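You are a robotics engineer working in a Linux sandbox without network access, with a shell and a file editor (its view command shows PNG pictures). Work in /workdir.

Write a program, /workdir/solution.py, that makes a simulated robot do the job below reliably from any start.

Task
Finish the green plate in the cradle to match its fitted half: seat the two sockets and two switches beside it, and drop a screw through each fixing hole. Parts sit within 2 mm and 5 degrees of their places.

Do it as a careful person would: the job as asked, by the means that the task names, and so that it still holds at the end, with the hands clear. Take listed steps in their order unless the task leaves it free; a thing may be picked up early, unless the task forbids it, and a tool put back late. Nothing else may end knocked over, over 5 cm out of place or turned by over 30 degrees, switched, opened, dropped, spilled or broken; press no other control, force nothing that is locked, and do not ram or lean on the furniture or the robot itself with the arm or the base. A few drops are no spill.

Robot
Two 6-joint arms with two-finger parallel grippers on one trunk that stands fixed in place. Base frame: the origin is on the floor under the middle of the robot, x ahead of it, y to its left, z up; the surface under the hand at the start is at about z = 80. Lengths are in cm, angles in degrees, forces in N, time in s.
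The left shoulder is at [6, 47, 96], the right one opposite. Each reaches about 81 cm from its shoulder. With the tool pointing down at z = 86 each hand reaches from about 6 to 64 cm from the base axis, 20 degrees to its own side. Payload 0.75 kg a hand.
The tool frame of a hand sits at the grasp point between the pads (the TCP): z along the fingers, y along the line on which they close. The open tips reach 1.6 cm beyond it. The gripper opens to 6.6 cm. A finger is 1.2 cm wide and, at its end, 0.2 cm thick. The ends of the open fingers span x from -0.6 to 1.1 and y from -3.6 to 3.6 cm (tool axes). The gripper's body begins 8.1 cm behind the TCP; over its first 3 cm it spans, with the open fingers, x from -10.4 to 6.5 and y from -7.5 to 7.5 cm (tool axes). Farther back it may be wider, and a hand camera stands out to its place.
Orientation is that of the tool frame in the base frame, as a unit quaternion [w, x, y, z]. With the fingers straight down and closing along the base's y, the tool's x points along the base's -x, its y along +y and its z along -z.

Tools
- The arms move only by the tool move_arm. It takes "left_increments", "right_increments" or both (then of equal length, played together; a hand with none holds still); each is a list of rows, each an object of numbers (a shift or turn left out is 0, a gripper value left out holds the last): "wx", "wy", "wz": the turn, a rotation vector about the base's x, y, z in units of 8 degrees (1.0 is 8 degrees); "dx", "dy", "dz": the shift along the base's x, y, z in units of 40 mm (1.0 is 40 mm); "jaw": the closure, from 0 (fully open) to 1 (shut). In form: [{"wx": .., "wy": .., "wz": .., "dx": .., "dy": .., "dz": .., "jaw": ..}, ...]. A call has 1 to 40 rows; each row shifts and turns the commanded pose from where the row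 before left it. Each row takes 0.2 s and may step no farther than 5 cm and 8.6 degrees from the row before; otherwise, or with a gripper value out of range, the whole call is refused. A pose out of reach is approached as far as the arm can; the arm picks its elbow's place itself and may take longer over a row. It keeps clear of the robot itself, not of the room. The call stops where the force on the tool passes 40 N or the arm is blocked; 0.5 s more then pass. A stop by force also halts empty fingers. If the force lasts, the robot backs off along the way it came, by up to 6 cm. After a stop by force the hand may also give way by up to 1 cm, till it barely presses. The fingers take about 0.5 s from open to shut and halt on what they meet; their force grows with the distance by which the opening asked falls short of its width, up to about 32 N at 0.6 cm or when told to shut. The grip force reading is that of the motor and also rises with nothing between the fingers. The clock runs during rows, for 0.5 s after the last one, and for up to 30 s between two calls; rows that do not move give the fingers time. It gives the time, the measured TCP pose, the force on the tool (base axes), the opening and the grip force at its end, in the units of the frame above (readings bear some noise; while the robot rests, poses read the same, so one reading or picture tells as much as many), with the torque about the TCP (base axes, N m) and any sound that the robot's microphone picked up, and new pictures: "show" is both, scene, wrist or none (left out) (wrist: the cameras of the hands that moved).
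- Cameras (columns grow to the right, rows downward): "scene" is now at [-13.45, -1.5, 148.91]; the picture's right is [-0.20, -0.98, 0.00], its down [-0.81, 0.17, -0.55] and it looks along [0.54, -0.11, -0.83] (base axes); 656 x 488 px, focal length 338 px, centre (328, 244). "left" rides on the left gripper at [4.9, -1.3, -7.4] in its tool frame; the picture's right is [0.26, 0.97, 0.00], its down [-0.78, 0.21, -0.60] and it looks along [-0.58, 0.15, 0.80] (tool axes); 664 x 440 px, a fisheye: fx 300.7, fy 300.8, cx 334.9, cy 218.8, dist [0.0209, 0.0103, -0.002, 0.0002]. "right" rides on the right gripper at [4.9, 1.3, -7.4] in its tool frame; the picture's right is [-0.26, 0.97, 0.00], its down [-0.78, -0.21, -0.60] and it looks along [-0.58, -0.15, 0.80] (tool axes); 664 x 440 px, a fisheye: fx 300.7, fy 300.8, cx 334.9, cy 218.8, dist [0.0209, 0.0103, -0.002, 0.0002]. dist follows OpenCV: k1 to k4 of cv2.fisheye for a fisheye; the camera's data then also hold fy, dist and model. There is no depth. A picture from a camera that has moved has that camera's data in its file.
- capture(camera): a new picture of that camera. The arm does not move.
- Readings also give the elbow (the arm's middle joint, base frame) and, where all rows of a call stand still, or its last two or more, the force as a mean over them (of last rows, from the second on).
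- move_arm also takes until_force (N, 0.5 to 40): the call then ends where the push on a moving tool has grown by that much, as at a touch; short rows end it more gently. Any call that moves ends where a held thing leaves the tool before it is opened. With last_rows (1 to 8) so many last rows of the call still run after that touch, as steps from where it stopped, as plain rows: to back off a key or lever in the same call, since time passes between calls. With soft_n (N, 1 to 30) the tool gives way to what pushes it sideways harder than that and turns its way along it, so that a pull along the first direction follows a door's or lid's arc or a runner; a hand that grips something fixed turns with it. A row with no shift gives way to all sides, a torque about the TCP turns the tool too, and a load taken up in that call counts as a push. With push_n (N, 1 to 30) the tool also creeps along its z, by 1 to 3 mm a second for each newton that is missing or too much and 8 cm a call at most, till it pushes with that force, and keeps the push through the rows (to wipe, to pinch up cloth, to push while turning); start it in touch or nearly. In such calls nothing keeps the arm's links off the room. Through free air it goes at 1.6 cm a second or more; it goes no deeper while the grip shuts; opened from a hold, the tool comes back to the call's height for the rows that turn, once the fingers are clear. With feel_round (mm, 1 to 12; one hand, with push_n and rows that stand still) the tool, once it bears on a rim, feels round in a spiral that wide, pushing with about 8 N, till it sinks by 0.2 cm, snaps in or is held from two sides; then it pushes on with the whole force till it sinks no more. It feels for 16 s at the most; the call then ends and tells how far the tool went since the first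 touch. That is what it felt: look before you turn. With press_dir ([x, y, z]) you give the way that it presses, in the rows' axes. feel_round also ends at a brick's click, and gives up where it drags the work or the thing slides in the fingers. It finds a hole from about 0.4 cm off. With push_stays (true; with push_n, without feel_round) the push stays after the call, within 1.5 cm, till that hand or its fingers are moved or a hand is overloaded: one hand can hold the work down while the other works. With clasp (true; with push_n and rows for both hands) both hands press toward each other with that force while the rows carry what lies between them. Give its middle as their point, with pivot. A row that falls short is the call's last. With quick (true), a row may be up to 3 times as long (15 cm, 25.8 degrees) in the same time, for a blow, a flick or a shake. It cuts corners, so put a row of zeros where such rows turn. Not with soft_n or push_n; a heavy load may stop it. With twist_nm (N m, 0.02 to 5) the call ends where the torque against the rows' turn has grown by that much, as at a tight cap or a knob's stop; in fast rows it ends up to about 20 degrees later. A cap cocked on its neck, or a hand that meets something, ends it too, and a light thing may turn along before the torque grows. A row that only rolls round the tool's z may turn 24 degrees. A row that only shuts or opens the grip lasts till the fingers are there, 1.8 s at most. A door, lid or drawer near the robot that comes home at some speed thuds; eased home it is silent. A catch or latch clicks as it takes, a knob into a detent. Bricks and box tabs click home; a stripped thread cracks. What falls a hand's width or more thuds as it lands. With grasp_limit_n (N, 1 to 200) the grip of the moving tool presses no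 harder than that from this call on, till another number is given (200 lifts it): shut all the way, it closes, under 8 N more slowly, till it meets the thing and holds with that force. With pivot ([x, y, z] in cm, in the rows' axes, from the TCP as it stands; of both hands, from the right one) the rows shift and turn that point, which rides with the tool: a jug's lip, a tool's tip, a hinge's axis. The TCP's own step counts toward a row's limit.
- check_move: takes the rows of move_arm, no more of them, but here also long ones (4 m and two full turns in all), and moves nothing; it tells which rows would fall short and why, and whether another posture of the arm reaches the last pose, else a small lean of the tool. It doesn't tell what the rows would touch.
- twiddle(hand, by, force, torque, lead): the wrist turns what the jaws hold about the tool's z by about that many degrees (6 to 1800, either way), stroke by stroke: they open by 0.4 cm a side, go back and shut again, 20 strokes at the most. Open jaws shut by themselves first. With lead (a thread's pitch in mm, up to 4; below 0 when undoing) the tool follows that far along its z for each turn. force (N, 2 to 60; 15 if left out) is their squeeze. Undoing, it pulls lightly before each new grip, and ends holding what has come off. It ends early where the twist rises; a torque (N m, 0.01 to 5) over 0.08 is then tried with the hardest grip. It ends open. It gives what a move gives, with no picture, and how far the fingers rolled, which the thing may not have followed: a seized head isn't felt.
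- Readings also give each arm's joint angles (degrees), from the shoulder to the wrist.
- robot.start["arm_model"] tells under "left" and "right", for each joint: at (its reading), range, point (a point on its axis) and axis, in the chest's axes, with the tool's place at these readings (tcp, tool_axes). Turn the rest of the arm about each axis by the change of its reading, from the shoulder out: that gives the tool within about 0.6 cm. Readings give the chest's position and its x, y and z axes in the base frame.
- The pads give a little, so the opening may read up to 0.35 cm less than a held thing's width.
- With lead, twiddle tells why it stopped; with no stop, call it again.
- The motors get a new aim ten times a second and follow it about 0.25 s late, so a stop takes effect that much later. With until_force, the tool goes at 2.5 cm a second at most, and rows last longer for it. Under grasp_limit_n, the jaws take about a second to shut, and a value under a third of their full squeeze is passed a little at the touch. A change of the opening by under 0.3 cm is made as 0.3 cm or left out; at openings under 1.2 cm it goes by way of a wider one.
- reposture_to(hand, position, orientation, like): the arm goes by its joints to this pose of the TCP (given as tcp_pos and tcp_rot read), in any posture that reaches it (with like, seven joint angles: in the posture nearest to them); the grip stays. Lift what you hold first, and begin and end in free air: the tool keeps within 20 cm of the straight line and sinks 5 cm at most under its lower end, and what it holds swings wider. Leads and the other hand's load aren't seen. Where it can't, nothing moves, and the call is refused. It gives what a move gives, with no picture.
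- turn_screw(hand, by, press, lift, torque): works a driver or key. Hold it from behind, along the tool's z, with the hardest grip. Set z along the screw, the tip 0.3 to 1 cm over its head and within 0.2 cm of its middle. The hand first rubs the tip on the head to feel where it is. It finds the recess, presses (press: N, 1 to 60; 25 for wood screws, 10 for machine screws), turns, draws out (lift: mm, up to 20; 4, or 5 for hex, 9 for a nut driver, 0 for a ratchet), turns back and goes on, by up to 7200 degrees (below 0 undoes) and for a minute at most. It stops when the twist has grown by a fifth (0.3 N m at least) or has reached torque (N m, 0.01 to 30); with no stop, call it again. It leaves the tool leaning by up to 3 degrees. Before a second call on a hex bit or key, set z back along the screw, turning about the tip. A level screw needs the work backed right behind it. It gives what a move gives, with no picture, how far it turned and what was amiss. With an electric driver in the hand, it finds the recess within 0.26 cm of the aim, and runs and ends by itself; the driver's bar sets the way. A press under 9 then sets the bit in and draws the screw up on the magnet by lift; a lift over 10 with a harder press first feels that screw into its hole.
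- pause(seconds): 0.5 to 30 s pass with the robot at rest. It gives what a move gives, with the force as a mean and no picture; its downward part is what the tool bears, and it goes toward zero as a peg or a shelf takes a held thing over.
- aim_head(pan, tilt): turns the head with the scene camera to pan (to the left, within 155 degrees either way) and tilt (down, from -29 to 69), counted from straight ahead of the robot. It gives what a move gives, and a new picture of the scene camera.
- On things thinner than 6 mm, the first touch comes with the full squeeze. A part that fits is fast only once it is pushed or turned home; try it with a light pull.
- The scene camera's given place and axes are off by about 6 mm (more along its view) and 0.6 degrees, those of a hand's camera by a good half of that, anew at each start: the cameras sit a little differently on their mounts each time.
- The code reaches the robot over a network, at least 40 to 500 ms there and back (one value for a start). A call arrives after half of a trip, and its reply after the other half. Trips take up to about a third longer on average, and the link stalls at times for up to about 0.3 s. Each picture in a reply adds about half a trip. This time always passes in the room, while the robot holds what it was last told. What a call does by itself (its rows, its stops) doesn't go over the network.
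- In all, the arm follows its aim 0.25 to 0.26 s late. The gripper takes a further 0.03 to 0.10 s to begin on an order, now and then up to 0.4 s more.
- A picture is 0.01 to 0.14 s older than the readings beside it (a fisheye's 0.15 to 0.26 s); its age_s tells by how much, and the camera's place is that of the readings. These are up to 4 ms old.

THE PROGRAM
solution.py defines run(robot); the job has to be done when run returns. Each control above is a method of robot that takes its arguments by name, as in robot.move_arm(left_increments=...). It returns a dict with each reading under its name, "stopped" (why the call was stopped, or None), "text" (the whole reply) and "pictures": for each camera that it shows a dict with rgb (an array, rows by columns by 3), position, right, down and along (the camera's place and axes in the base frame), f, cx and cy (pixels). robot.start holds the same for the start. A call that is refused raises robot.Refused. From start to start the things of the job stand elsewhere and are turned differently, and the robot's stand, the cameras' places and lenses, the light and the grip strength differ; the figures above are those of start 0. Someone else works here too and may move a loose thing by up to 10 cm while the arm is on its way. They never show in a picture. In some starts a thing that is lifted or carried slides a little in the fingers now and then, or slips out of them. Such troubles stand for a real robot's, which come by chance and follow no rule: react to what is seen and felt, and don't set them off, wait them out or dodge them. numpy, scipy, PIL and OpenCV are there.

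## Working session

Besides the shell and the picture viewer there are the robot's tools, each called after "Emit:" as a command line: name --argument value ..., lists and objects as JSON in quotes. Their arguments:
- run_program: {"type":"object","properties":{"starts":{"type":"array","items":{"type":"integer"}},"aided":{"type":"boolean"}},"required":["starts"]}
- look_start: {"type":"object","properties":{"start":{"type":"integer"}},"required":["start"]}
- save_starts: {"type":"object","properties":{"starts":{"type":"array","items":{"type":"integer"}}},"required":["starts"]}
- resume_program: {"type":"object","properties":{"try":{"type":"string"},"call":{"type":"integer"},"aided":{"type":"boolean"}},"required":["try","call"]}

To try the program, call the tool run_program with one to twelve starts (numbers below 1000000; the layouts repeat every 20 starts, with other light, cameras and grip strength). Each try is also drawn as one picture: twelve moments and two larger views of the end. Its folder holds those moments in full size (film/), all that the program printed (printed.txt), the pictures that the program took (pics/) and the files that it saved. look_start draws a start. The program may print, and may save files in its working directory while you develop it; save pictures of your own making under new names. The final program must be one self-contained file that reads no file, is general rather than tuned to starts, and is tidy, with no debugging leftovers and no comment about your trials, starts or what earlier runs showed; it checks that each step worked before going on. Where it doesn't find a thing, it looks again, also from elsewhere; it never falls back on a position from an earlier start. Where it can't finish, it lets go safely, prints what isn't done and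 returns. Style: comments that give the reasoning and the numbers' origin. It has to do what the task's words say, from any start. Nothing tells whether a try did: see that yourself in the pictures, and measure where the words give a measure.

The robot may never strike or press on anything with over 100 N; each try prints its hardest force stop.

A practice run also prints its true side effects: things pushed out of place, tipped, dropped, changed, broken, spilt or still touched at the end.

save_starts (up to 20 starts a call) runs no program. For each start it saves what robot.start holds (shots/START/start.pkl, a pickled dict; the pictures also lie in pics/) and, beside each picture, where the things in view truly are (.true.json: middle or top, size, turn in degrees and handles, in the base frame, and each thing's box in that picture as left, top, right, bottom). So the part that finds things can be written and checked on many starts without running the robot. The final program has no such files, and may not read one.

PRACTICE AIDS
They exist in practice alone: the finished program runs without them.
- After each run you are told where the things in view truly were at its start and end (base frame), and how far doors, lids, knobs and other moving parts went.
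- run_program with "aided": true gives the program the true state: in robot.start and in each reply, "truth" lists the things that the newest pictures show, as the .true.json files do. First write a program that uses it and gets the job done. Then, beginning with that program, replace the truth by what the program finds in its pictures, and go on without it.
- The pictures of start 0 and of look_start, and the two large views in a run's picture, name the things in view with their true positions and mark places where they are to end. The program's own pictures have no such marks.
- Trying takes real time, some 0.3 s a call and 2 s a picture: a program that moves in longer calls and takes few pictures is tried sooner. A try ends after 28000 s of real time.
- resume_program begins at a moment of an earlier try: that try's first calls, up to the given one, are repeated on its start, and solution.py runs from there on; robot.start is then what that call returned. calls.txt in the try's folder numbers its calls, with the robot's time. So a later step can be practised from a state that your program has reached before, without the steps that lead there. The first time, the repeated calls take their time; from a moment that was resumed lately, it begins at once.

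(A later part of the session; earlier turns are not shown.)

Emit:
run_program --starts '[134,136,138,144,107,154,156,158]' --aided true

```text
start 134: the program ran to its end; ended at 2275 s after 896 calls; force stops 0; side effects: none; picture: runs/030_start134/film.png
truly, at the start (base frame, cm): six amp socket middle [44.0, 16.9, 81.0], turned -85.0 degrees; fixing screw middle [33.6, -22.8, 80.9], turned -18.0 degrees; fixing screw middle [30.7, -24.5, 80.9], turned 89.0 degrees; piano switch middle [31.5, 26.8, 81.2], turned -116.0 degrees; fixing screw middle [35.5, -37.9, 80.2], turned 156.0 degrees; fixing screw middle [35.5, -41.1, 80.2], turned 78.0 degrees; piano switch middle [51.3, 22.6, 81.2], turned -20.0 degrees; fixing screw middle [43.3, -35.9, 80.9], turned -139.0 degrees; fixing screw middle [42.0, -30.3, 80.9], turned -60.0 degrees; six amp socket middle [33.5, 15.8, 81.0], turned -74.0 degrees; fixing screw middle [41.0, -43.1, 80.9], turned 124.0 degrees; fixing screw middle [48.9, -34.7, 80.9], turned -130.0 degrees; two-socket carton middle [67.2, -79.0, 81.5], turned -126.0 degrees; four-switch carton middle [63.7, -83.7, 81.5], turned 54.0 degrees; two-socket carton middle [60.2, -88.5, 81.5], turned -126.0 degrees; torn carton middle [71.6, -80.7, 83.2], turned -80.0 degrees
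truly, at the end (base frame, cm): six amp socket middle [42.7, -21.7, 82.3], turned -90.0 degrees; fixing screw middle [40.4, -18.2, 82.6], turned 25.0 degrees; fixing screw middle [40.4, -15.9, 82.6], turned 57.0 degrees; piano switch middle [42.8, -15.9, 82.5], turned -90.0 degrees; fixing screw middle [45.1, -18.1, 82.6], turned 58.0 degrees; piano switch middle [42.8, -18.1, 82.5], turned -89.0 degrees; fixing screw middle [45.1, -12.4, 82.6], turned -87.0 degrees; fixing screw middle [40.5, -12.4, 82.6], turned -100.0 degrees; six amp socket middle [42.8, -12.4, 82.3], turned -90.0 degrees; fixing screw middle [45.1, -15.9, 82.6], turned -112.0 degrees; fixing screw middle [45.0, -21.7, 82.6], turned -100.0 degrees; half-fitted plate middle [42.8, -10.0, 82.4], turned -90.0 degrees; cover plate middle [61.5, -28.1, 80.1], turned 163.0 degrees; upturned back box middle [80.1, 2.3, 82.3], turned -143.0 degrees; cover plate middle [78.5, -33.2, 84.7], turned -127.0 degrees; fan regulator knob middle [84.5, -4.7, 86.4], turned to 0.0 degrees (shut 0.0, open 240.0)
truly, parts that move: fan regulator knob turns from 0 (shut) to 240 (open) degrees: 0 at the start, 0 to 0 on the way, 0 at the end; red fan regulator board second rocker turns from -8 (shut) to 8 (open) degrees: -8 at the start, -8 to -8 on the way, -8 at the end; red fan regulator board first rocker turns from -8 (shut) to 8 (open) degrees: -8 at the start, -8 to -8 on the way, -8 at the end; blue switchboard second rocker turns from -8 (shut) to 8 (open) degrees: -8 at the start, -8 to -8 on the way, -8 at the end
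39 the socket is not where it was seen
366 the fingers missed a screw
376 the fingers have no room at a screw
467 the fingers have no room at a screw
540 the fingers have no room at a screw
580 the fingers have no room at a screw
632 the fingers have no room at a screw
662 the fingers missed a screw
719 the fingers missed a screw
734 the fingers have no room at a screw
786 the fingers have no room at a screw
838 the fingers have no room at a screw
890 the fingers have no room at a screw
gave up 890 the fingers have no room at a screw
VERDICT (1, [(-2.3, -11.63, [])])

start 136: the program ran to its end; ended at 1058 s after 480 calls; force stops 0; side effects: none; picture: runs/030_start136/film.png
truly, at the start (base frame, cm): six amp socket middle [33.7, 12.9, 81.0], turned 68.0 degrees; fixing screw middle [28.4, -25.0, 80.9], turned 2.0 degrees; fixing screw middle [33.3, -35.1, 81.7], turned -90.0 degrees; piano switch middle [27.6, 19.8, 81.2], turned -109.0 degrees; fixing screw middle [25.6, -39.1, 80.9], turned 81.0 degrees; fixing screw middle [26.7, -47.3, 80.9], turned -38.0 degrees; piano switch middle [44.7, 22.5, 81.2], turned -49.0 degrees; fixing screw middle [36.3, -32.3, 81.7], turned -90.0 degrees; six amp socket middle [26.5, 3.4, 81.0], turned 94.0 degrees; fixing screw middle [40.1, -29.6, 80.9], turned -134.0 degrees; half-fitted plate middle [37.8, -10.0, 82.4], turned -90.0 degrees; cover plate middle [56.8, -28.4, 80.1], turned 164.0 degrees; upturned back box middle [75.1, 2.3, 82.3], turned -143.0 degrees
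truly, at the end (base frame, cm): six amp socket middle [37.9, -21.7, 82.3], turned -90.0 degrees; fixing screw middle [40.2, -21.7, 82.6], turned 24.0 degrees; fixing screw middle [40.1, -12.4, 82.6], turned -33.0 degrees; piano switch middle [37.8, -15.9, 82.5], turned -90.0 degrees; fixing screw middle [35.5, -21.7, 82.6], turned 175.0 degrees; fixing screw middle [40.1, -15.9, 82.6], turned 84.0 degrees; piano switch middle [37.8, -18.1, 82.5], turned -91.0 degrees; fixing screw middle [35.6, -12.4, 82.6], turned -54.0 degrees; fixing screw middle [35.5, -15.9, 82.6], turned 169.0 degrees; six amp socket middle [37.8, -12.3, 82.3], turned -90.0 degrees; fixing screw middle [40.1, -18.2, 82.6], turned -168.0 degrees; fixing screw middle [35.5, -18.1, 82.6], turned -117.0 degrees; half-fitted plate middle [37.8, -10.0, 82.4], turned -90.0 degrees; cover plate middle [56.8, -28.4, 80.1], turned 164.0 degrees; upturned back box middle [75.1, 2.3, 82.3], turned -143.0 degrees; fan regulator knob middle [79.5, -4.7, 86.4], turned to 0.0 degrees (shut 0.0, open 240.0)
truly, parts that move: fan regulator knob turns from 0 (shut) to 240 (open) degrees: 0 at the start, 0 to 0 on the way, 0 at the end; red fan regulator board second rocker turns from -8 (shut) to 8 (open) degrees: -8 at the start, -8 to -8 on the way, -8 at the end; red fan regulator board first rocker turns from -8 (shut) to 8 (open) degrees: -8 at the start, -8 to -8 on the way, -8 at the end
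146 the switch has moved
VERDICT OK

start 138: the program ran to its end; ended at 1800 s after 736 calls; force stops 0; side effects: none; picture: runs/030_start138/film.png
truly, at the start (base frame, cm): six amp socket middle [51.7, 10.0, 81.0], turned -131.0 degrees; fixing screw middle [25.9, -21.8, 80.2], turned 176.0 degrees; fixing screw middle [28.0, -34.3, 80.2], turned -29.0 degrees; piano switch middle [28.1, 23.3, 81.2], turned 45.0 degrees; fixing screw middle [31.1, -33.9, 80.9], turned -99.0 degrees; piano switch middle [40.0, 21.6, 81.2], turned -106.0 degrees; fixing screw middle [43.4, -37.8, 80.9], turned 89.0 degrees; fixing screw middle [41.6, -41.2, 80.9], turned -8.0 degrees; six amp socket middle [35.9, 12.7, 81.0], turned -137.0 degrees; fixing screw middle [33.6, -42.9, 81.8], turned 162.0 degrees; half-fitted plate middle [37.8, -15.0, 82.4], turned -90.0 degrees; cover plate middle [56.8, -33.4, 80.1], turned 164.0 degrees; upturned back box middle [75.1, -2.7, 82.3], turned -143.0 degrees
truly, at the end (base frame, cm): six amp socket middle [37.8, -26.6, 82.3], turned -90.0 degrees; fixing screw middle [40.1, -26.6, 82.6], turned 107.0 degrees; fixing screw middle [35.4, -23.2, 82.6], turned -94.0 degrees; piano switch middle [37.7, -20.9, 82.5], turned 90.0 degrees; fixing screw middle [40.1, -17.4, 82.6], turned -58.0 degrees; fixing screw middle [40.0, -20.9, 82.6], turned -127.0 degrees; piano switch middle [37.7, -23.2, 82.5], turned -90.0 degrees; fixing screw middle [35.5, -17.4, 82.6], turned 117.0 degrees; fixing screw middle [35.5, -20.9, 82.6], turned 24.0 degrees; six amp socket middle [37.7, -17.4, 82.3], turned -90.0 degrees; fixing screw middle [40.1, -23.2, 82.6], turned 151.0 degrees; half-fitted plate middle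 [37.8, -15.0, 82.4], turned -90.0 degrees; cover plate middle [56.8, -33.4, 80.1], turned 164.0 degrees; upturned back box middle [75.1, -2.7, 82.3], turned -143.0 degrees; fan regulator knob middle [79.5, -9.7, 86.4], turned to 0.0 degrees (shut 0.0, open 240.0); fan regulator board middle [79.5, -9.7, 82.7], turned -143.0 degrees
truly, parts that move: fan regulator knob turns from 0 (shut) to 240 (open) degrees: 0 at the start, 0 to 0 on the way, 0 at the end; red fan regulator board second rocker turns from -8 (shut) to 8 (open) degrees: -8 at the start, -8 to -8 on the way, -8 at the end; red fan regulator board first rocker turns from -8 (shut) to 8 (open) degrees: -8 at the start, -8 to -8 on the way, -8 at the end
174 the right arm stopped in row 8 (right hand): the held thing left the tool
315 the right arm stopped in row 7 (right hand): the held thing left the tool
447 the right arm stopped in row 7 (right hand): the held thing left the tool
574 the right arm stopped in row 6 (right hand): the held thing left the tool
597 the fingers missed a screw
612 the fingers have no room at a screw
631 the fingers missed a screw
647 the fingers missed a screw
691 the right arm stopped in row 6 (right hand): the held thing left the tool
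712 the fingers have no room at a screw
718 the fingers have no room at a screw
724 the fingers have no room at a screw
730 the fingers have no room at a screw
gave up 730 the fingers have no room at a screw
VERDICT (1, [(-2.3, -11.63, [])])

start 144: the program ran to its end; ended at 2137 s after 877 calls; force stops 0; side effects: none; picture: runs/030_start144/film.png
truly, at the start (base frame, cm): six amp socket middle [52.1, 3.8, 81.0], turned 164.0 degrees; fixing screw middle [23.1, -37.1, 80.2], turned 66.0 degrees; fixing screw middle [33.3, -45.1, 81.7], turned -90.0 degrees; piano switch middle [35.5, 8.5, 81.2], turned -47.0 degrees; fixing screw middle [30.8, -37.9, 80.2], turned -79.0 degrees; piano switch middle [56.0, 16.7, 81.2], turned -7.0 degrees; six amp socket middle [26.6, 0.4, 81.0], turned -24.0 degrees; fixing screw middle [35.9, -56.8, 80.9], turned -135.0 degrees; half-fitted plate middle [37.8, -20.0, 82.4], turned -90.0 degrees; cover plate middle [56.8, -38.4, 80.1], turned 164.0 degrees
truly, at the end (base frame, cm): six amp socket middle [37.9, -31.7, 82.3], turned -90.0 degrees; fixing screw middle [34.6, -31.8, 83.3], turned 123.0 degrees; fixing screw middle [40.0, -22.3, 82.6], turned -25.0 degrees; piano switch middle [37.9, -25.9, 82.5], turned -90.0 degrees; fixing screw middle [34.6, -29.5, 83.3], turned -40.0 degrees; fixing screw middle [35.6, -25.9, 82.6], turned -164.0 degrees; piano switch middle [37.8, -28.1, 82.5], turned -89.0 degrees; fixing screw middle [39.7, -31.9, 83.6], turned 132.0 degrees; fixing screw middle [40.1, -28.1, 82.6], turned 81.0 degrees; six amp socket middle [37.8, -22.4, 82.3], turned -89.0 degrees; fixing screw middle [35.5, -22.4, 82.6], turned -51.0 degrees; fixing screw middle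 [40.1, -25.9, 82.6], turned 35.0 degrees; half-fitted plate middle [37.8, -20.0, 82.4], turned -90.0 degrees; cover plate middle [56.8, -38.4, 80.1], turned 164.0 degrees; upturned back box middle [75.1, -7.6, 82.3], turned -143.0 degrees; fan regulator knob middle [79.5, -14.7, 86.4], turned to 0.0 degrees (shut 0.0, open 240.0)
truly, parts that move: fan regulator knob turns from 0 (shut) to 240 (open) degrees: 0 at the start, 0 to 0 on the way, 0 at the end; red fan regulator board second rocker turns from -8 (shut) to 8 (open) degrees: -8 at the start, -8 to -8 on the way, -8 at the end; red fan regulator board first rocker turns from -8 (shut) to 8 (open) degrees: -8 at the start, -8 to -8 on the way, -8 at the end
410 a screw does not go into its hole
584 the screw is not in its hole
625 no loose screw is in view
671 no loose screw is in view
719 the fingers missed a screw
748 the fingers missed a screw
773 the fingers missed a screw
797 the fingers missed a screw
819 the fingers missed a screw
834 the fingers missed a screw
853 the fingers missed a screw
868 the fingers missed a screw
gave up 871 the fingers missed a screw
VERDICT (3, [(-2.3, -8.11, []), (2.3, -11.63, [])])

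start 107: the program ran to its end; ended at 1381 s after 596 calls; force stops 0; side effects: none; picture: runs/030_start107/film.png
truly, at the start (base frame, cm): six amp socket middle [54.6, -22.5, 81.0], turned 35.0 degrees; piano switch middle [41.6, -1.3, 81.2], turned -66.0 degrees; piano switch middle [51.0, -8.0, 81.2], turned -166.0 degrees; six amp socket middle [30.7, -15.6, 81.0], turned -83.0 degrees; half-fitted plate middle [42.8, -30.0, 82.4], turned -90.0 degrees
truly, at the end (base frame, cm): six amp socket middle [42.9, -41.6, 82.3], turned -90.0 degrees; fixing screw middle [40.5, -41.6, 82.6], turned 109.0 degrees; fixing screw middle [40.5, -38.1, 82.6], turned 69.0 degrees; piano switch middle [42.8, -35.8, 82.5], turned -91.0 degrees; fixing screw middle [40.5, -32.4, 82.6], turned -9.0 degrees; fixing screw middle [45.1, -32.4, 82.6], turned -106.0 degrees; piano switch middle [42.8, -38.2, 82.5], turned -90.0 degrees; fixing screw middle [45.1, -38.2, 82.6], turned -70.0 degrees; fixing screw middle [40.5, -35.8, 82.6], turned -85.0 degrees; six amp socket middle [42.8, -32.3, 82.3], turned -90.0 degrees; fixing screw middle [45.2, -41.6, 82.6], turned 179.0 degrees; fixing screw middle [45.1, -35.8, 82.6], turned -91.0 degrees; half-fitted plate middle [42.8, -30.0, 82.4], turned -90.0 degrees; cover plate middle [61.8, -48.4, 80.1], turned 164.0 degrees; upturned back box middle [80.1, -17.6, 82.3], turned -143.0 degrees; fan regulator knob middle [84.5, -24.7, 86.4], turned to 0.0 degrees (shut 0.0, open 240.0)
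truly, parts that move: fan regulator knob turns from 0 (shut) to 240 (open) degrees: 0 at the start, 0 to 0 on the way, 0 at the end; red fan regulator board second rocker turns from -8 (shut) to 8 (open) degrees: -8 at the start, -8 to -8 on the way, -8 at the end; red fan regulator board first rocker turns from -8 (shut) to 8 (open) degrees: -8 at the start, -8 to -8 on the way, -8 at the end
VERDICT OK

start 154: the program ran to its end; ended at 2764 s after 1096 calls; force stops 0; side effects: none; picture: runs/030_start154/film.png
truly, at the start (base frame, cm): six amp socket middle [44.0, 16.9, 81.0], turned -85.0 degrees; fixing screw middle [33.6, -22.8, 80.9], turned -18.0 degrees; fixing screw middle [30.7, -24.5, 80.9], turned 89.0 degrees; piano switch middle [31.5, 26.8, 81.2], turned -116.0 degrees; piano switch middle [51.3, 22.6, 81.2], turned -20.0 degrees; fixing screw middle [42.0, -30.3, 80.9], turned -60.0 degrees; six amp socket middle [33.5, 15.8, 81.0], turned -74.0 degrees; fixing screw middle [48.9, -34.7, 80.9], turned -130.0 degrees; half-fitted plate middle [42.8, -10.0, 82.4], turned -90.0 degrees
truly, at the end (base frame, cm): six amp socket middle [42.8, -21.7, 82.3], turned -91.0 degrees; fixing screw middle [40.4, -21.7, 82.6], turned 19.0 degrees; fixing screw middle [40.5, -18.2, 82.6], turned 53.0 degrees; piano switch middle [42.8, -15.8, 82.5], turned -90.0 degrees; fixing screw middle [45.1, -18.2, 82.6], turned 177.0 degrees; piano switch middle [42.8, -18.2, 82.5], turned -90.0 degrees; fixing screw middle [45.0, -12.4, 82.6], turned -96.0 degrees; fixing screw middle [40.5, -12.4, 82.6], turned -89.0 degrees; six amp socket middle [42.7, -12.4, 82.3], turned -90.0 degrees; fixing screw middle [45.0, -15.8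, 82.6], turned 59.0 degrees; fixing screw middle [45.1, -21.7, 82.6], turned -86.0 degrees; half-fitted plate middle [42.8, -10.0, 82.4], turned -90.0 degrees; cover plate middle [61.8, -28.4, 80.1], turned 164.0 degrees; upturned back box middle [80.1, 2.3, 82.3], turned -143.0 degrees; fan regulator knob middle [84.5, -4.7, 86.4], turned to 0.0 degrees (shut 0.0, open 240.0); cover plate middle [78.5, -33.2, 84.7], turned -127.0 degrees
truly, parts that move: fan regulator knob turns from 0 (shut) to 240 (open) degrees: 0 at the start, 0 to 0 on the way, 0 at the end; red fan regulator board second rocker turns from -8 (shut) to 8 (open) degrees: -8 at the start, -8 to -8 on the way, -8 at the end; red fan regulator board first rocker turns from -8 (shut) to 8 (open) degrees: -8 at the start, -8 to -8 on the way, -8 at the end
94 the left arm stopped in row 7 (left hand): the held thing left the tool
415 the fingers missed a screw
488 a screw does not go into its hole
642 the right arm stopped in row 3 (right hand): the held thing left the tool
649 the fingers have no room at a screw
732 the fingers have no room at a screw
778 the fingers have no room at a screw
830 the fingers have no room at a screw
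906 the fingers have no room at a screw
952 the fingers have no room at a screw
998 the fingers have no room at a screw
1044 the fingers have no room at a screw
1090 the fingers have no room at a screw
gave up 1090 the fingers have no room at a screw
VERDICT (1, [(-2.3, -5.85, [])])

start 156: the program ran to its end; ended at 763 s after 377 calls; force stops 0; side effects: none; picture: runs/030_start156/film.png
truly, at the start (base frame, cm): six amp socket middle [33.7, 12.9, 81.0], turned 68.0 degrees; fixing screw middle [28.5, -25.0, 80.9], turned 2.0 degrees; piano switch middle [27.5, 19.8, 81.2], turned -109.0 degrees; fixing screw middle [25.6, -39.1, 80.9], turned 81.0 degrees; fixing screw middle [26.7, -47.3, 80.9], turned -38.0 degrees; piano switch middle [44.7, 22.5, 81.2], turned -49.0 degrees; six amp socket middle [26.5, 3.4, 81.0], turned 94.0 degrees; half-fitted plate middle [37.8, -10.0, 82.4], turned -90.0 degrees
truly, at the end (base frame, cm): six amp socket middle [37.7, -21.7, 82.3], turned -90.0 degrees; fixing screw middle [35.4, -21.7, 82.6], turned 27.0 degrees; fixing screw middle [35.5, -12.3, 82.6], turned -38.0 degrees; piano switch middle [37.8, -15.8, 82.5], turned -90.0 degrees; fixing screw middle [40.0, -21.7, 82.6], turned -179.0 degrees; fixing screw middle [40.1, -15.9, 82.6], turned 121.0 degrees; piano switch middle [37.8, -18.1, 82.5], turned -89.0 degrees; fixing screw middle [40.1, -12.4, 82.6], turned -109.0 degrees; fixing screw middle [40.1, -18.1, 82.6], turned 164.0 degrees; six amp socket middle [37.8, -12.3, 82.3], turned -90.0 degrees; fixing screw middle [35.5, -18.1, 82.6], turned -164.0 degrees; fixing screw middle [35.5, -15.8, 82.6], turned -136.0 degrees; half-fitted plate middle [37.8, -10.0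, 82.4], turned -90.0 degrees; cover plate middle [56.8, -28.4, 80.1], turned 164.0 degrees; upturned back box middle [75.1, 2.4, 82.3], turned -143.0 degrees; fan regulator knob middle [79.5, -4.7, 86.4], turned to 0.0 degrees (shut 0.0, open 240.0)
truly, parts that move: fan regulator knob turns from 0 (shut) to 240 (open) degrees: 0 at the start, 0 to 0 on the way, 0 at the end; red fan regulator board second rocker turns from -8 (shut) to 8 (open) degrees: -8 at the start, -8 to -8 on the way, -8 at the end; red fan regulator board first rocker turns from -8 (shut) to 8 (open) degrees: -8 at the start, -8 to -8 on the way, -8 at the end
VERDICT OK

start 158: the program ran to its end; ended at 1660 s after 739 calls; force stops 0; side effects: none; picture: runs/030_start158/film.png
truly, at the start (base frame, cm): six amp socket middle [51.7, 10.0, 81.0], turned -131.0 degrees; fixing screw middle [25.9, -21.8, 80.2], turned 176.0 degrees; fixing screw middle [28.0, -34.3, 80.2], turned -29.0 degrees; piano switch middle [28.1, 23.3, 81.2], turned 45.0 degrees; fixing screw middle [31.1, -33.9, 80.9], turned -99.0 degrees; piano switch middle [40.0, 21.6, 81.2], turned -106.0 degrees; six amp socket middle [35.9, 12.7, 81.0], turned -137.0 degrees; fixing screw middle [33.6, -42.9, 81.8], turned 162.0 degrees; half-fitted plate middle [37.8, -15.0, 82.4], turned -90.0 degrees; cover plate middle [56.8, -33.4, 80.1], turned 164.0 degrees; upturned back box middle [75.1, -2.7, 82.3], turned -143.0 degrees
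truly, at the end (base frame, cm): six amp socket middle [37.8, -26.6, 82.3], turned -90.0 degrees; fixing screw middle [40.1, -26.6, 82.6], turned 94.0 degrees; fixing screw middle [35.4, -23.2, 82.6], turned -93.0 degrees; piano switch middle [37.7, -20.8, 82.5], turned -90.0 degrees; fixing screw middle [40.0, -20.8, 82.6], turned -72.0 degrees; fixing screw middle [40.1, -17.3, 82.6], turned -95.0 degrees; piano switch middle [37.7, -23.1, 82.5], turned -90.0 degrees; fixing screw middle [35.4, -20.9, 82.6], turned 120.0 degrees; fixing screw middle [35.5, -17.4, 82.6], turned 29.0 degrees; six amp socket middle [37.8, -17.4, 82.3], turned -90.0 degrees; fixing screw middle [33.6, -43.0, 81.9], turned 166.0 degrees; fixing screw middle [40.0, -23.1, 82.6], turned 154.0 degrees; half-fitted plate middle [37.8, -15.0, 82.4], turned -90.0 degrees; cover plate middle [56.8, -33.4, 80.1], turned 164.0 degrees; upturned back box middle [75.1, -2.7, 82.3], turned -143.0 degrees; fan regulator knob middle [79.5, -9.7, 86.4], turned to 0.0 degrees (shut 0.0, open 240.0)
truly, parts that move: fan regulator knob turns from 0 (shut) to 240 (open) degrees: 0 at the start, 0 to 0 on the way, 0 at the end; red fan regulator board second rocker turns from -8 (shut) to 8 (open) degrees: -8 at the start, -8 to -8 on the way, -8 at the end; red fan regulator board first rocker turns from -8 (shut) to 8 (open) degrees: -8 at the start, -8 to -8 on the way, -8 at the end
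203 the right arm stopped in row 7 (right hand): the held thing left the tool
392 the right arm stopped in row 8 (right hand): the held thing left the tool
513 the right arm stopped in row 7 (right hand): the held thing left the tool
535 the fingers missed a screw
550 the fingers missed a screw
567 the fingers missed a screw
610 the right arm stopped in row 7 (right hand): the held thing left the tool
634 the fingers missed a screw
650 the fingers missed a screw
670 the fingers missed a screw
686 the fingers missed a screw
730 the right arm stopped in row 7 (right hand): the held thing left the tool
gave up 733 the right arm stopped in row 7 (right hand): the held thing left the tool
VERDICT (1, [(-2.3, -11.63, [])])
```

```bash
cd /workdir && cat lib.py vp.py rp.py ed.py; ls runs/030_start134 | head -30; grep -v "settle\|   look" runs/030_start134/log.txt | sed -n 1,400p | cut -c1-220 | grep -n "screws\|inspect\|grasp\|seen\|gripped\|Trying\|=====" | sed -n 1,120p
```

```text
import glob,pickle,time,sys,os
for _f in sorted(glob.glob('/workdir/src/*.py')): exec(compile(open(_f).read(),_f,'exec'))
np.set_printoptions(precision=3,suppress=True,linewidth=200)
def save(n,im): cv2.imwrite(n,np.clip(im,0,255).astype(np.uint8)[...,::-1] if im.ndim==3 else np.clip(im,0,255).astype(np.uint8))
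def d6(d): return np.r_[d[:3],np.degrees(d[3:])].round(2)
def ortho(v,x0,x1,y0,y1,z,c):
    g=np.dstack(np.meshgrid(np.arange(y0,y1,c),np.arange(x0,x1,c)))
    return sample(v.rgb,v.project(np.dstack([g[...,1],g[...,0],np.full(g.shape[:2],z)])))
def cal(n=47):
    L=pickle.load(open('runs/006_start0/log.pkl','rb'))[:n]
    lens={s:Lens([d for d in L if d['side']==s][0]['pictures'][s]) for s in ('left','right')}
    V=[]
    for d,T in zip(L,pickle.load(open('cal/T.pkl','rb'))):
        v=View(d['pictures'][d['side']],lens[d['side']]);v.T=T;v.d=d;v.pattern,v.is_cloth=cloth_pattern(v);V.append(v)
    return V
def grid(im,x0,y0,c,step=1):
    im=np.ascontiguousarray(im)
    for k in range(-100,100,step):
        u=int(round((k-y0)/c));v=int(round((k-x0)/c))
        if 0<=u<im.shape[1]: im[:8,u]=0;cv2.putText(im,str(k),(u+2,18),0,.35,(0,0,0))
        if 0<=v<im.shape[0]: im[v,:8]=0;cv2.putText(im,str(k),(9,v+4),0,.35,(0,0,0))
    return im
def tiles(items,cols,size=400,out='m.png'):
    T=[]
    for it in items:
        im,(u,v),r=it[:3]
        M=np.array([[2*r/size,0,u-r+r/size],[0,2*r/size,v-r+r/size]])
        t=cv2.warpAffine(np.asarray(im,np.float32),M,(size,size),flags=cv2.INTER_CUBIC|cv2.WARP_INVERSE_MAP)
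        if t.ndim==2: t=np.dstack([t]*3)
        t=np.ascontiguousarray(np.clip(t,0,255).astype(np.uint8))
        if len(it)>3: cv2.putText(t,str(it[3]),(3,14),0,.5,(0,0,0),3);cv2.putText(t,str(it[3]),(3,14),0,.5,(255,255,0))
        for pts,col in zip(it[4:],[(255,0,0),(0,0,255),(0,255,255)]):
            for p in np.reshape(pts,(-1,2)):
                q=(p-[u-r,v-r])*size/(2*r)-.5
                if np.abs(q).max()<5000: cv2.circle(t,(int(q[0]*16),int(q[1]*16)),20,col,-1,cv2.LINE_AA,4)
        T.append(t)
    while len(T)%cols: T.append(T[0]*0)
    save(out,np.vstack([np.hstack(T[i:i+cols]) for i in range(0,len(T),cols)]))
from scipy.optimize import least_squares
def fitpar(model,x,views,reaches=(5,3,2,2),f=.4):
    """model(x,view)-> list of (image,world outline,contrast,free)"""
    x=np.array(x,float)
    for r in reaches:
        M=[[find_edges(v,im,o,r,c,fr) for im,o,c,fr in model(x,v)] for v in views]
        def res(x):
            return np.concatenate([((m[0]-v.project(o[:,0]))*m[1]).sum(1)[m[3]] for v,Ms in zip(views,M) for m,(im,o,c,fr) in zip(Ms,model(x,v))])
        s=least_squares(res,x,loss='cauchy',f_scale=f,max_nfev=10);x=s.x
    print('n',len(s.fun),'med',np.median(np.abs(s.fun)))
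    return x
def tool(d,s):
    q=d[s+'_tcp_rot'];return pose(Rotation.from_quat([*q[1:],q[0]]).as_matrix(),d[s+'_tcp_pos'])
def readlog(f):
    f=open(f,'rb');L=[]
    try:
        while 1: L.append(pickle.load(f))
    except Exception: pass
    return L[0] if isinstance(L[0],list) else L
class Done(BaseException): pass
class Replay:
    replaying=True
    class Refused(Exception): pass
    def __init__(s,d):
        s.log=[e for f in sorted(glob.glob(sorted(glob.glob(f'/workdir/runs/{d}*/'))[0]+'rec*.pkl')) for e in readlog(f)];s.name=d;s.n=0;s.start=s.get(0);s.truth=s.start.get('truth',[])
    def get(s,n):
        r=dict(s.log[n][2]);r['pictures']={k:{**p,'rgb':cv2.imdecode(p['rgb'],1)} for k,p in r['pictures'].items()};return r
    def __getattr__(s,name):
        def f(**kw):
            s.n+=1
            if s.n>=len(s.log) or s.log[s.n][0]!=name: raise Done(f'{s.n} {name}')
            r=s.get(s.n);s.truth=r.get('truth',[]);return r
        return f
import io,contextlib
def truths(R,name,upto=None):
    T=[]
    for n,k,r in R.log[:upto]:
        for t in r.get('truth',[]):
            if t['name']==name and all(np.linalg.norm(np.subtract(t['centre'],u['centre']))>.4 for u in T): T.append(t)
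    return T
def quiet(): return contextlib.redirect_stdout(io.StringIO())
def sight_tile(view,T,S,label,r=120,c=None):
    good,bad=[],[]
    for v,im,o,con,fr in S:
        o=placed(T,o);uv,ac,seen,found=find_edges(v,im,o,2,con,fr);p=v.project(o[:,0]);ok=found&(np.linalg.norm(uv-p,axis=1)<1)
        good+=list(p[ok]);bad+=list(p[seen&~ok])
    return (view.rgb,view.project(T[None,:3,3])[0] if c is None else c,r,label,bad,good)
def play(d,tail,hook=None):
    R=Replay(d);g=globals();g['R']=R;exec(open(tail).read(),g)
    try:
        with open('/tmp/log.txt','w') as f,contextlib.redirect_stdout(f): main(R)
    except (Done,Trouble) as e: print('end',repr(e))
say=lambda *a:print(*a,file=sys.stderr)
def surveyed(d):
    global R,J,W
    R=Replay(d);J=Job(R);W=J.place
    with quiet(): V=W.survey();J.screws.spot(V)
    return V
_lenses={}
def looks(d):
    return readlog(f'/workdir/runs/{d}/looks.pkl')
def view_of(R,l):
    p=R.get(l['n'])['pictures'][l['side']];k=(R.name,l['side'])
    if k not in _lenses: _lenses.clear();_lenses[k]=Lens(p)
    v=View(p,_lenses[k]);v.T=l['T'];v.opening=l['opening']
    v.free=np.float32(~grown(finger_mask(v.lens,l['mount'],l['opening']),3)&(v.lens.all_rays[...,2]>.5));return v
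# vp.py run n[:u,v,r] ... : shows pictures of calls
exec(open('lib.py').read())
I=[]
for a in sys.argv[1:]:
    if 'start' in a: R=Replay(a);continue
    n,*w=a.split(':');r=R.get(int(n));p=list(r['pictures'].values())[0]['rgb']
    u,v,rad=map(int,w[0].split(',')) if w else (332,220,260)
    I.append((p,(u,v),rad,n))
    print(n,[(t['name'][-6:],t['centre'],t['tilt']) for t in r.get('truth',[]) if t['name'] in('piano switch','six amp socket','fixing screw') and t['tilt']>3])
tiles(I,min(len(I),3),480)
exec(open('lib.py').read())
R=Replay(sys.argv[1]);S=(sys.argv+['right'])[4]
for n in range(int(sys.argv[2]),int(sys.argv[3])+1):
    k,kw,r=R.log[n]
    if k!='move_arm' or S+'_increments' not in kw: continue
    rows=kw[S+'_increments'];d=np.cumsum([[4*w[a] for a in('dx','dy','dz')] for w in rows],0)
    print(n,len(rows),'cmd',d[-1].round(2),'minz',d[:,2].min().round(2),r[S+'_tcp_pos'],r[S+'_force'],r[S+'_opening'],r[S+'_joint angles'][:4],(r['stopped'] or '')[:60])
def sub(f,old,new,n=1):
    f='/workdir/src/'+f+'.py' if '/' not in f else f
    s=open(f).read()
    assert s.count(old)>=1,('missing',f,old[:60])
    assert n==0 or s.count(old)==n,('count',s.count(old),old[:60])
    open(f,'w').write(s.replace(old,new))
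def cut(f,a,b,new):
    f='/workdir/src/'+f+'.py' if '/' not in f else f
    s=open(f).read();i=s.index(a);j=len(s) if b is None else s.index(b,i+1)
    open(f,'w').write(s[:i]+new+s[j:])
calls.txt
film
film.png
log.txt
looks.pkl
pics
printed.txt
rec.pkl
rec_0194.pkl
rec_0466.pkl
rec_0615.pkl
rec_0775.pkl
solution.py
1:===== 0 4 8
13:screws [(0.69, 1, [35.1, -36.5, 80.3]), (0.65, 0, [42.6, -35.3, 81.7]), (0.64, 1, [35.6, -40.4, 80.3]), (0.61, 0, [41.3, -29.7, 81.7]), (0.58, 0, [40.3, -42.5, 81.7]), (0.57, 0, [30.0, -23.9, 81.7]), (0.46, 1, [26.8, -55
14:===== 31 4 8
19:Trying again: the socket is not where it was seen.
20:===== 39 4 8
26:  gripped 5.54 5.6
31:===== 77 4 8
37:  gripped 5.54 5.6
44:===== 98 3 8
50:  gripped 5.54 5.6
55:===== 119 3 8
61:  gripped 5.54 5.6
68:===== 141 2 8
74:  gripped 5.54 5.6
79:===== 161 2 8
85:  gripped 5.54 5.6
92:===== 189 1 8
98:  gripped 5.54 5.6
103:===== 209 1 8
109:  gripped 5.54 5.6
116:===== 234 0 8
117:grasp [ 42.62 -35.27  81.7 ] False cost 50 (1.6, True) axis [0.34 0.   0.94] room 0.41
118:  seen 0.84 [0. 0. 0.]
119:  gripped 0.43 [ 0.4   0.08 -0.53]
128:===== 263 0 7
129:grasp [ 41.34 -29.7   81.7 ] False cost 58 (1.6, True) axis [0.34 0.   0.94] room 0.38
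130:  seen 0.59 [-0.02  0.02  0.  ]
131:  gripped 0.43 [ 0.4   0.03 -0.53]
138:===== 287 0 6
139:grasp [ 40.33 -42.45  81.7 ] False cost 26 (1.6, True) axis [0.34 0.   0.94] room 0.6
140:  seen 0.63 [ 0.  -0.1  0. ]
141:  gripped 0.43 [ 0.28  0.09 -0.53]
148:===== 313 0 5
149:grasp [ 29.98 -23.86  81.7 ] False cost 2 (1.6, True) axis [0.34 0.   0.94] room 1.76
150:  seen 0.52 [0. 0. 0.]
151:  gripped 0.43 [ 0.14 -0.04 -0.49]
159:===== 335 0 4
160:inspect 341 [(0.76, 1, [35.1, -36.5, 80.3])]
161:inspect 347 [(0.66, 1, [35.5, -40.4, 80.3]), (0.41, 1, [33.5, -40.6, 80.3])]
162:grasp [ 35.09 -36.49  80.28] True cost 146 (1.25, True) axis [-0.91  0.   -0.42] room 0.27
163:  seen 0.83 [0. 0. 0.]
164:  gripped 0.14 [-0.35 -0.52  0.03]
165:grasp [ 34.54 -38.    80.28] True cost 41 (1.25, True) axis [ 1.   -0.    0.09] room 0.6
166:  seen 0.0 [0. 0. 0.]
167:  gripped 0.0 [ 0.1   0.04 -0.04]
168:Trying again: the fingers missed a screw.
169:===== 369 0 4
170:inspect 376 [(0.74, 1, [35.9, -36.5, 80.3]), (0.66, 1, [35.5, -40.3, 80.3]), (0.49, 1, [35.1, -38.4, 80.3]), (0.41, 1, [33.5, -40.6, 80.3])]
171:Trying again: the fingers have no room at a screw.
172:===== 376 0 4
173:inspect 382 [(0.73, 1, [35.9, -36.5, 80.3]), (0.66, 1, [35.5, -40.4, 80.3]), (0.42, 1, [33.5, -40.6, 80.3])]
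174:grasp [ 35.51 -40.36  80.28] True cost 101 (1.6, True) axis [ 1.   -0.   -0.09] room 0.29
175:  seen 0.76 [0.15 0.07 0.  ]
176:  gripped 0.43 [-0.22 -0.03 -0.07]
188:===== 428 0 3
189:inspect 434 [(0.42, 0, [32.9, -22.1, 81.6])]
190:grasp [ 32.89 -22.1   81.55] False cost 2 (1.6, True) axis [0.34 0.   0.94] room 3.34
191:  seen 0.72 [0.16 0.   0.  ]
192:  gripped 0.43 [ 0.2   0.07 -0.5 ]
199:===== 455 0 2
200:inspect 461 []
201:inspect 467 [(0.74, 1, [35.9, -36.5, 80.3])]
202:Trying again: the fingers have no room at a screw.
203:===== 467 0 2
204:inspect 473 [(0.72, 1, [35.9, -36.5, 80.3])]
205:inspect 479 [(0.47, 0, [48.2, -34.1, 81.4])]
206:grasp [ 48.17 -34.07  81.4 ] False cost 0 (1.6, True) axis [0.34 0.   0.94] room 4.3
207:  seen 0.74 [0.28 0.04 0.  ]
208:  gripped 0.43 [-0.01  0.1  -0.54]
215:===== 500 0 1
216:inspect 506 []
217:screws [(0.73, 1, [35.9, -36.5, 80.3])]
218:inspect 540 [(0.73, 1, [35.9, -36.4, 80.3])]
219:Trying again: the fingers have no room at a screw.
220:===== 540 0 1
221:inspect 546 [(0.74, 1, [35.9, -36.5, 80.3])]
222:screws [(0.69, 1, [35.9, -36.5, 80.3]), (0.3, 1, [34.8, -8.6, 80.3])]
223:inspect 580 [(0.71, 1, [35.9, -36.4, 80.3])]
224:Trying again: the fingers have no room at a screw.
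225:===== 580 0 1
226:inspect 586 [(0.73, 1, [35.9, -36.5, 80.3])]
227:inspect 592 []
228:screws [(0.69, 1, [35.9, -36.5, 80.3]), (0.31, 1, [54.0, -22.3, 80.3]), (0.29, 1, [27.2, -25.3, 80.3])]
229:inspect 626 [(0.28, 1, [53.9, -22.3, 80.3])]
230:inspect 632 [(0.72, 1, [35.8, -36.5, 80.3])]
231:Trying again: the fingers have no room at a screw.
232:===== 632 0 1
233:inspect 638 [(0.69, 1, [35.9, -36.5, 80.3]), (0.46, 1, [35.1, -38.4, 80.3])]
234:inspect 644 []
235:inspect 650 [(0.28, 1, [54.0, -22.3, 80.3])]
236:grasp [ 53.96 -22.29  80.28] True cost 20 (1.6, True) axis [ 1.   -0.    0.09] room 3.64
237:  seen 0.28 [0. 0. 0.]
238:  gripped 0.0 [ 0.02 -0.04 -0.02]
239:Trying again: the fingers missed a screw.
240:===== 665 0 1
241:inspect 672 []
242:screws [(0.74, 1, [35.9, -36.4, 80.3]), (0.33, 1, [34.8, -8.7, 80.3]), (0.28, 1, [27.2, -25.3, 80.3])]
243:inspect 706 [(0.28, 1, [34.8, -8.6, 80.3])]
244:inspect 712 []
245:grasp [34.81 -8.65 80.28] True cost 20 (1.6, True) axis [1.   0.   0.09] room 1.05
246:  seen 0.28 [0. 0. 0.]
247:  gripped 0.0 [ 0.1  -0.05 -0.26]
248:Trying again: the fingers missed a screw.
249:===== 722 0 1
250:inspect 728 []
251:inspect 734 [(0.74, 1, [35.8, -36.5, 80.3])]
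252:Trying again: the fingers have no room at a screw.
253:===== 734 0 1
254:inspect 740 [(0.75, 1, [35.9, -36.4, 80.3])]
255:screws [(0.67, 1, [35.9, -36.5, 80.3]), (0.32, 1, [34.7, -8.6, 80.3]), (0.31, 1, [55.5, -17.9, 80.3]), (0.31, 1, [56.1, -19.3, 80.3]), (0.29, 1, [34.9, -10.8, 80.3])]
256:inspect 774 []
257:inspect 780 []
258:inspect 786 [(0.73, 1, [35.8, -36.5, 80.3])]
259:Trying again: the fingers have no room at a screw.
260:===== 786 0 1
261:inspect 792 [(0.73, 1, [35.9, -36.5, 80.3])]
262:screws [(0.68, 1, [35.9, -36.5, 80.3]), (0.29, 1, [27.2, -25.3, 80.3]), (0.28, 1, [34.8, -8.7, 80.3])]
263:inspect 826 []
264:inspect 832 []
265:inspect 838 [(0.74, 1, [35.9, -36.4, 80.3])]
```

```bash
cd /workdir && python3 vp.py 030_start134 337 339 341 350 372 374 | cut -c1-400
```

```text
337 [(' screw', [35.5, -37.9, 80.2], 85), (' screw', [35.5, -41.1, 80.2], 85)]
339 [(' screw', [35.5, -37.9, 80.2], 85), (' screw', [35.5, -41.1, 80.2], 85)]
341 [(' screw', [35.5, -37.9, 80.2], 85), (' screw', [35.5, -41.1, 80.2], 85)]Traceback (most recent call last):
  File "/workdir/vp.py", line 6, in <module>
    n,*w=a.split(':');r=R.get(int(n));p=list(r['pictures'].values())[0]['rgb']
                                        ~~~~~~~~~~~~~~~~~~~~~~~~~~~~^^^
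IndexError: list index out of range
```

```bash
cd /workdir && grep -n capture runs/030_start134/calls.txt | awk -F: '$1>335 && $1<385' | cut -c1-60; python3 vp.py 030_start134 337 339 341 349 372 374 | cut -c1-400
```

```text
337:337 762.9 s capture
339:339 768.4 s capture
341:341 774.1 s capture
343:343 782.0 s capture
345:345 787.7 s capture
347:347 793.5 s capture
349:349 799.4 s capture
359:359 820.2 s capture
372:372 850.7 s capture
374:374 856.4 s capture
376:376 862.2 s capture
378:378 870.8 s capture
380:380 876.4 s capture
382:382 882.2 s capture
384:384 888.5 s capture
337 [(' screw', [35.5, -37.9, 80.2], 85), (' screw', [35.5, -41.1, 80.2], 85)]
339 [(' screw', [35.5, -37.9, 80.2], 85), (' screw', [35.5, -41.1, 80.2], 85)]
341 [(' screw', [35.5, -37.9, 80.2], 85), (' screw', [35.5, -41.1, 80.2], 85)]
349 [(' screw', [35.5, -37.9, 80.2], 85), (' screw', [35.5, -41.1, 80.2], 85)]
372 [(' screw', [36.2, -37.8, 80.2], 85), (' screw', [35.5, -41.1, 80.2], 85)]
374 [(' screw', [36.2, -37.8, 80.2], 85), (' screw', [35.5, -41.1, 80.2], 85)]
```

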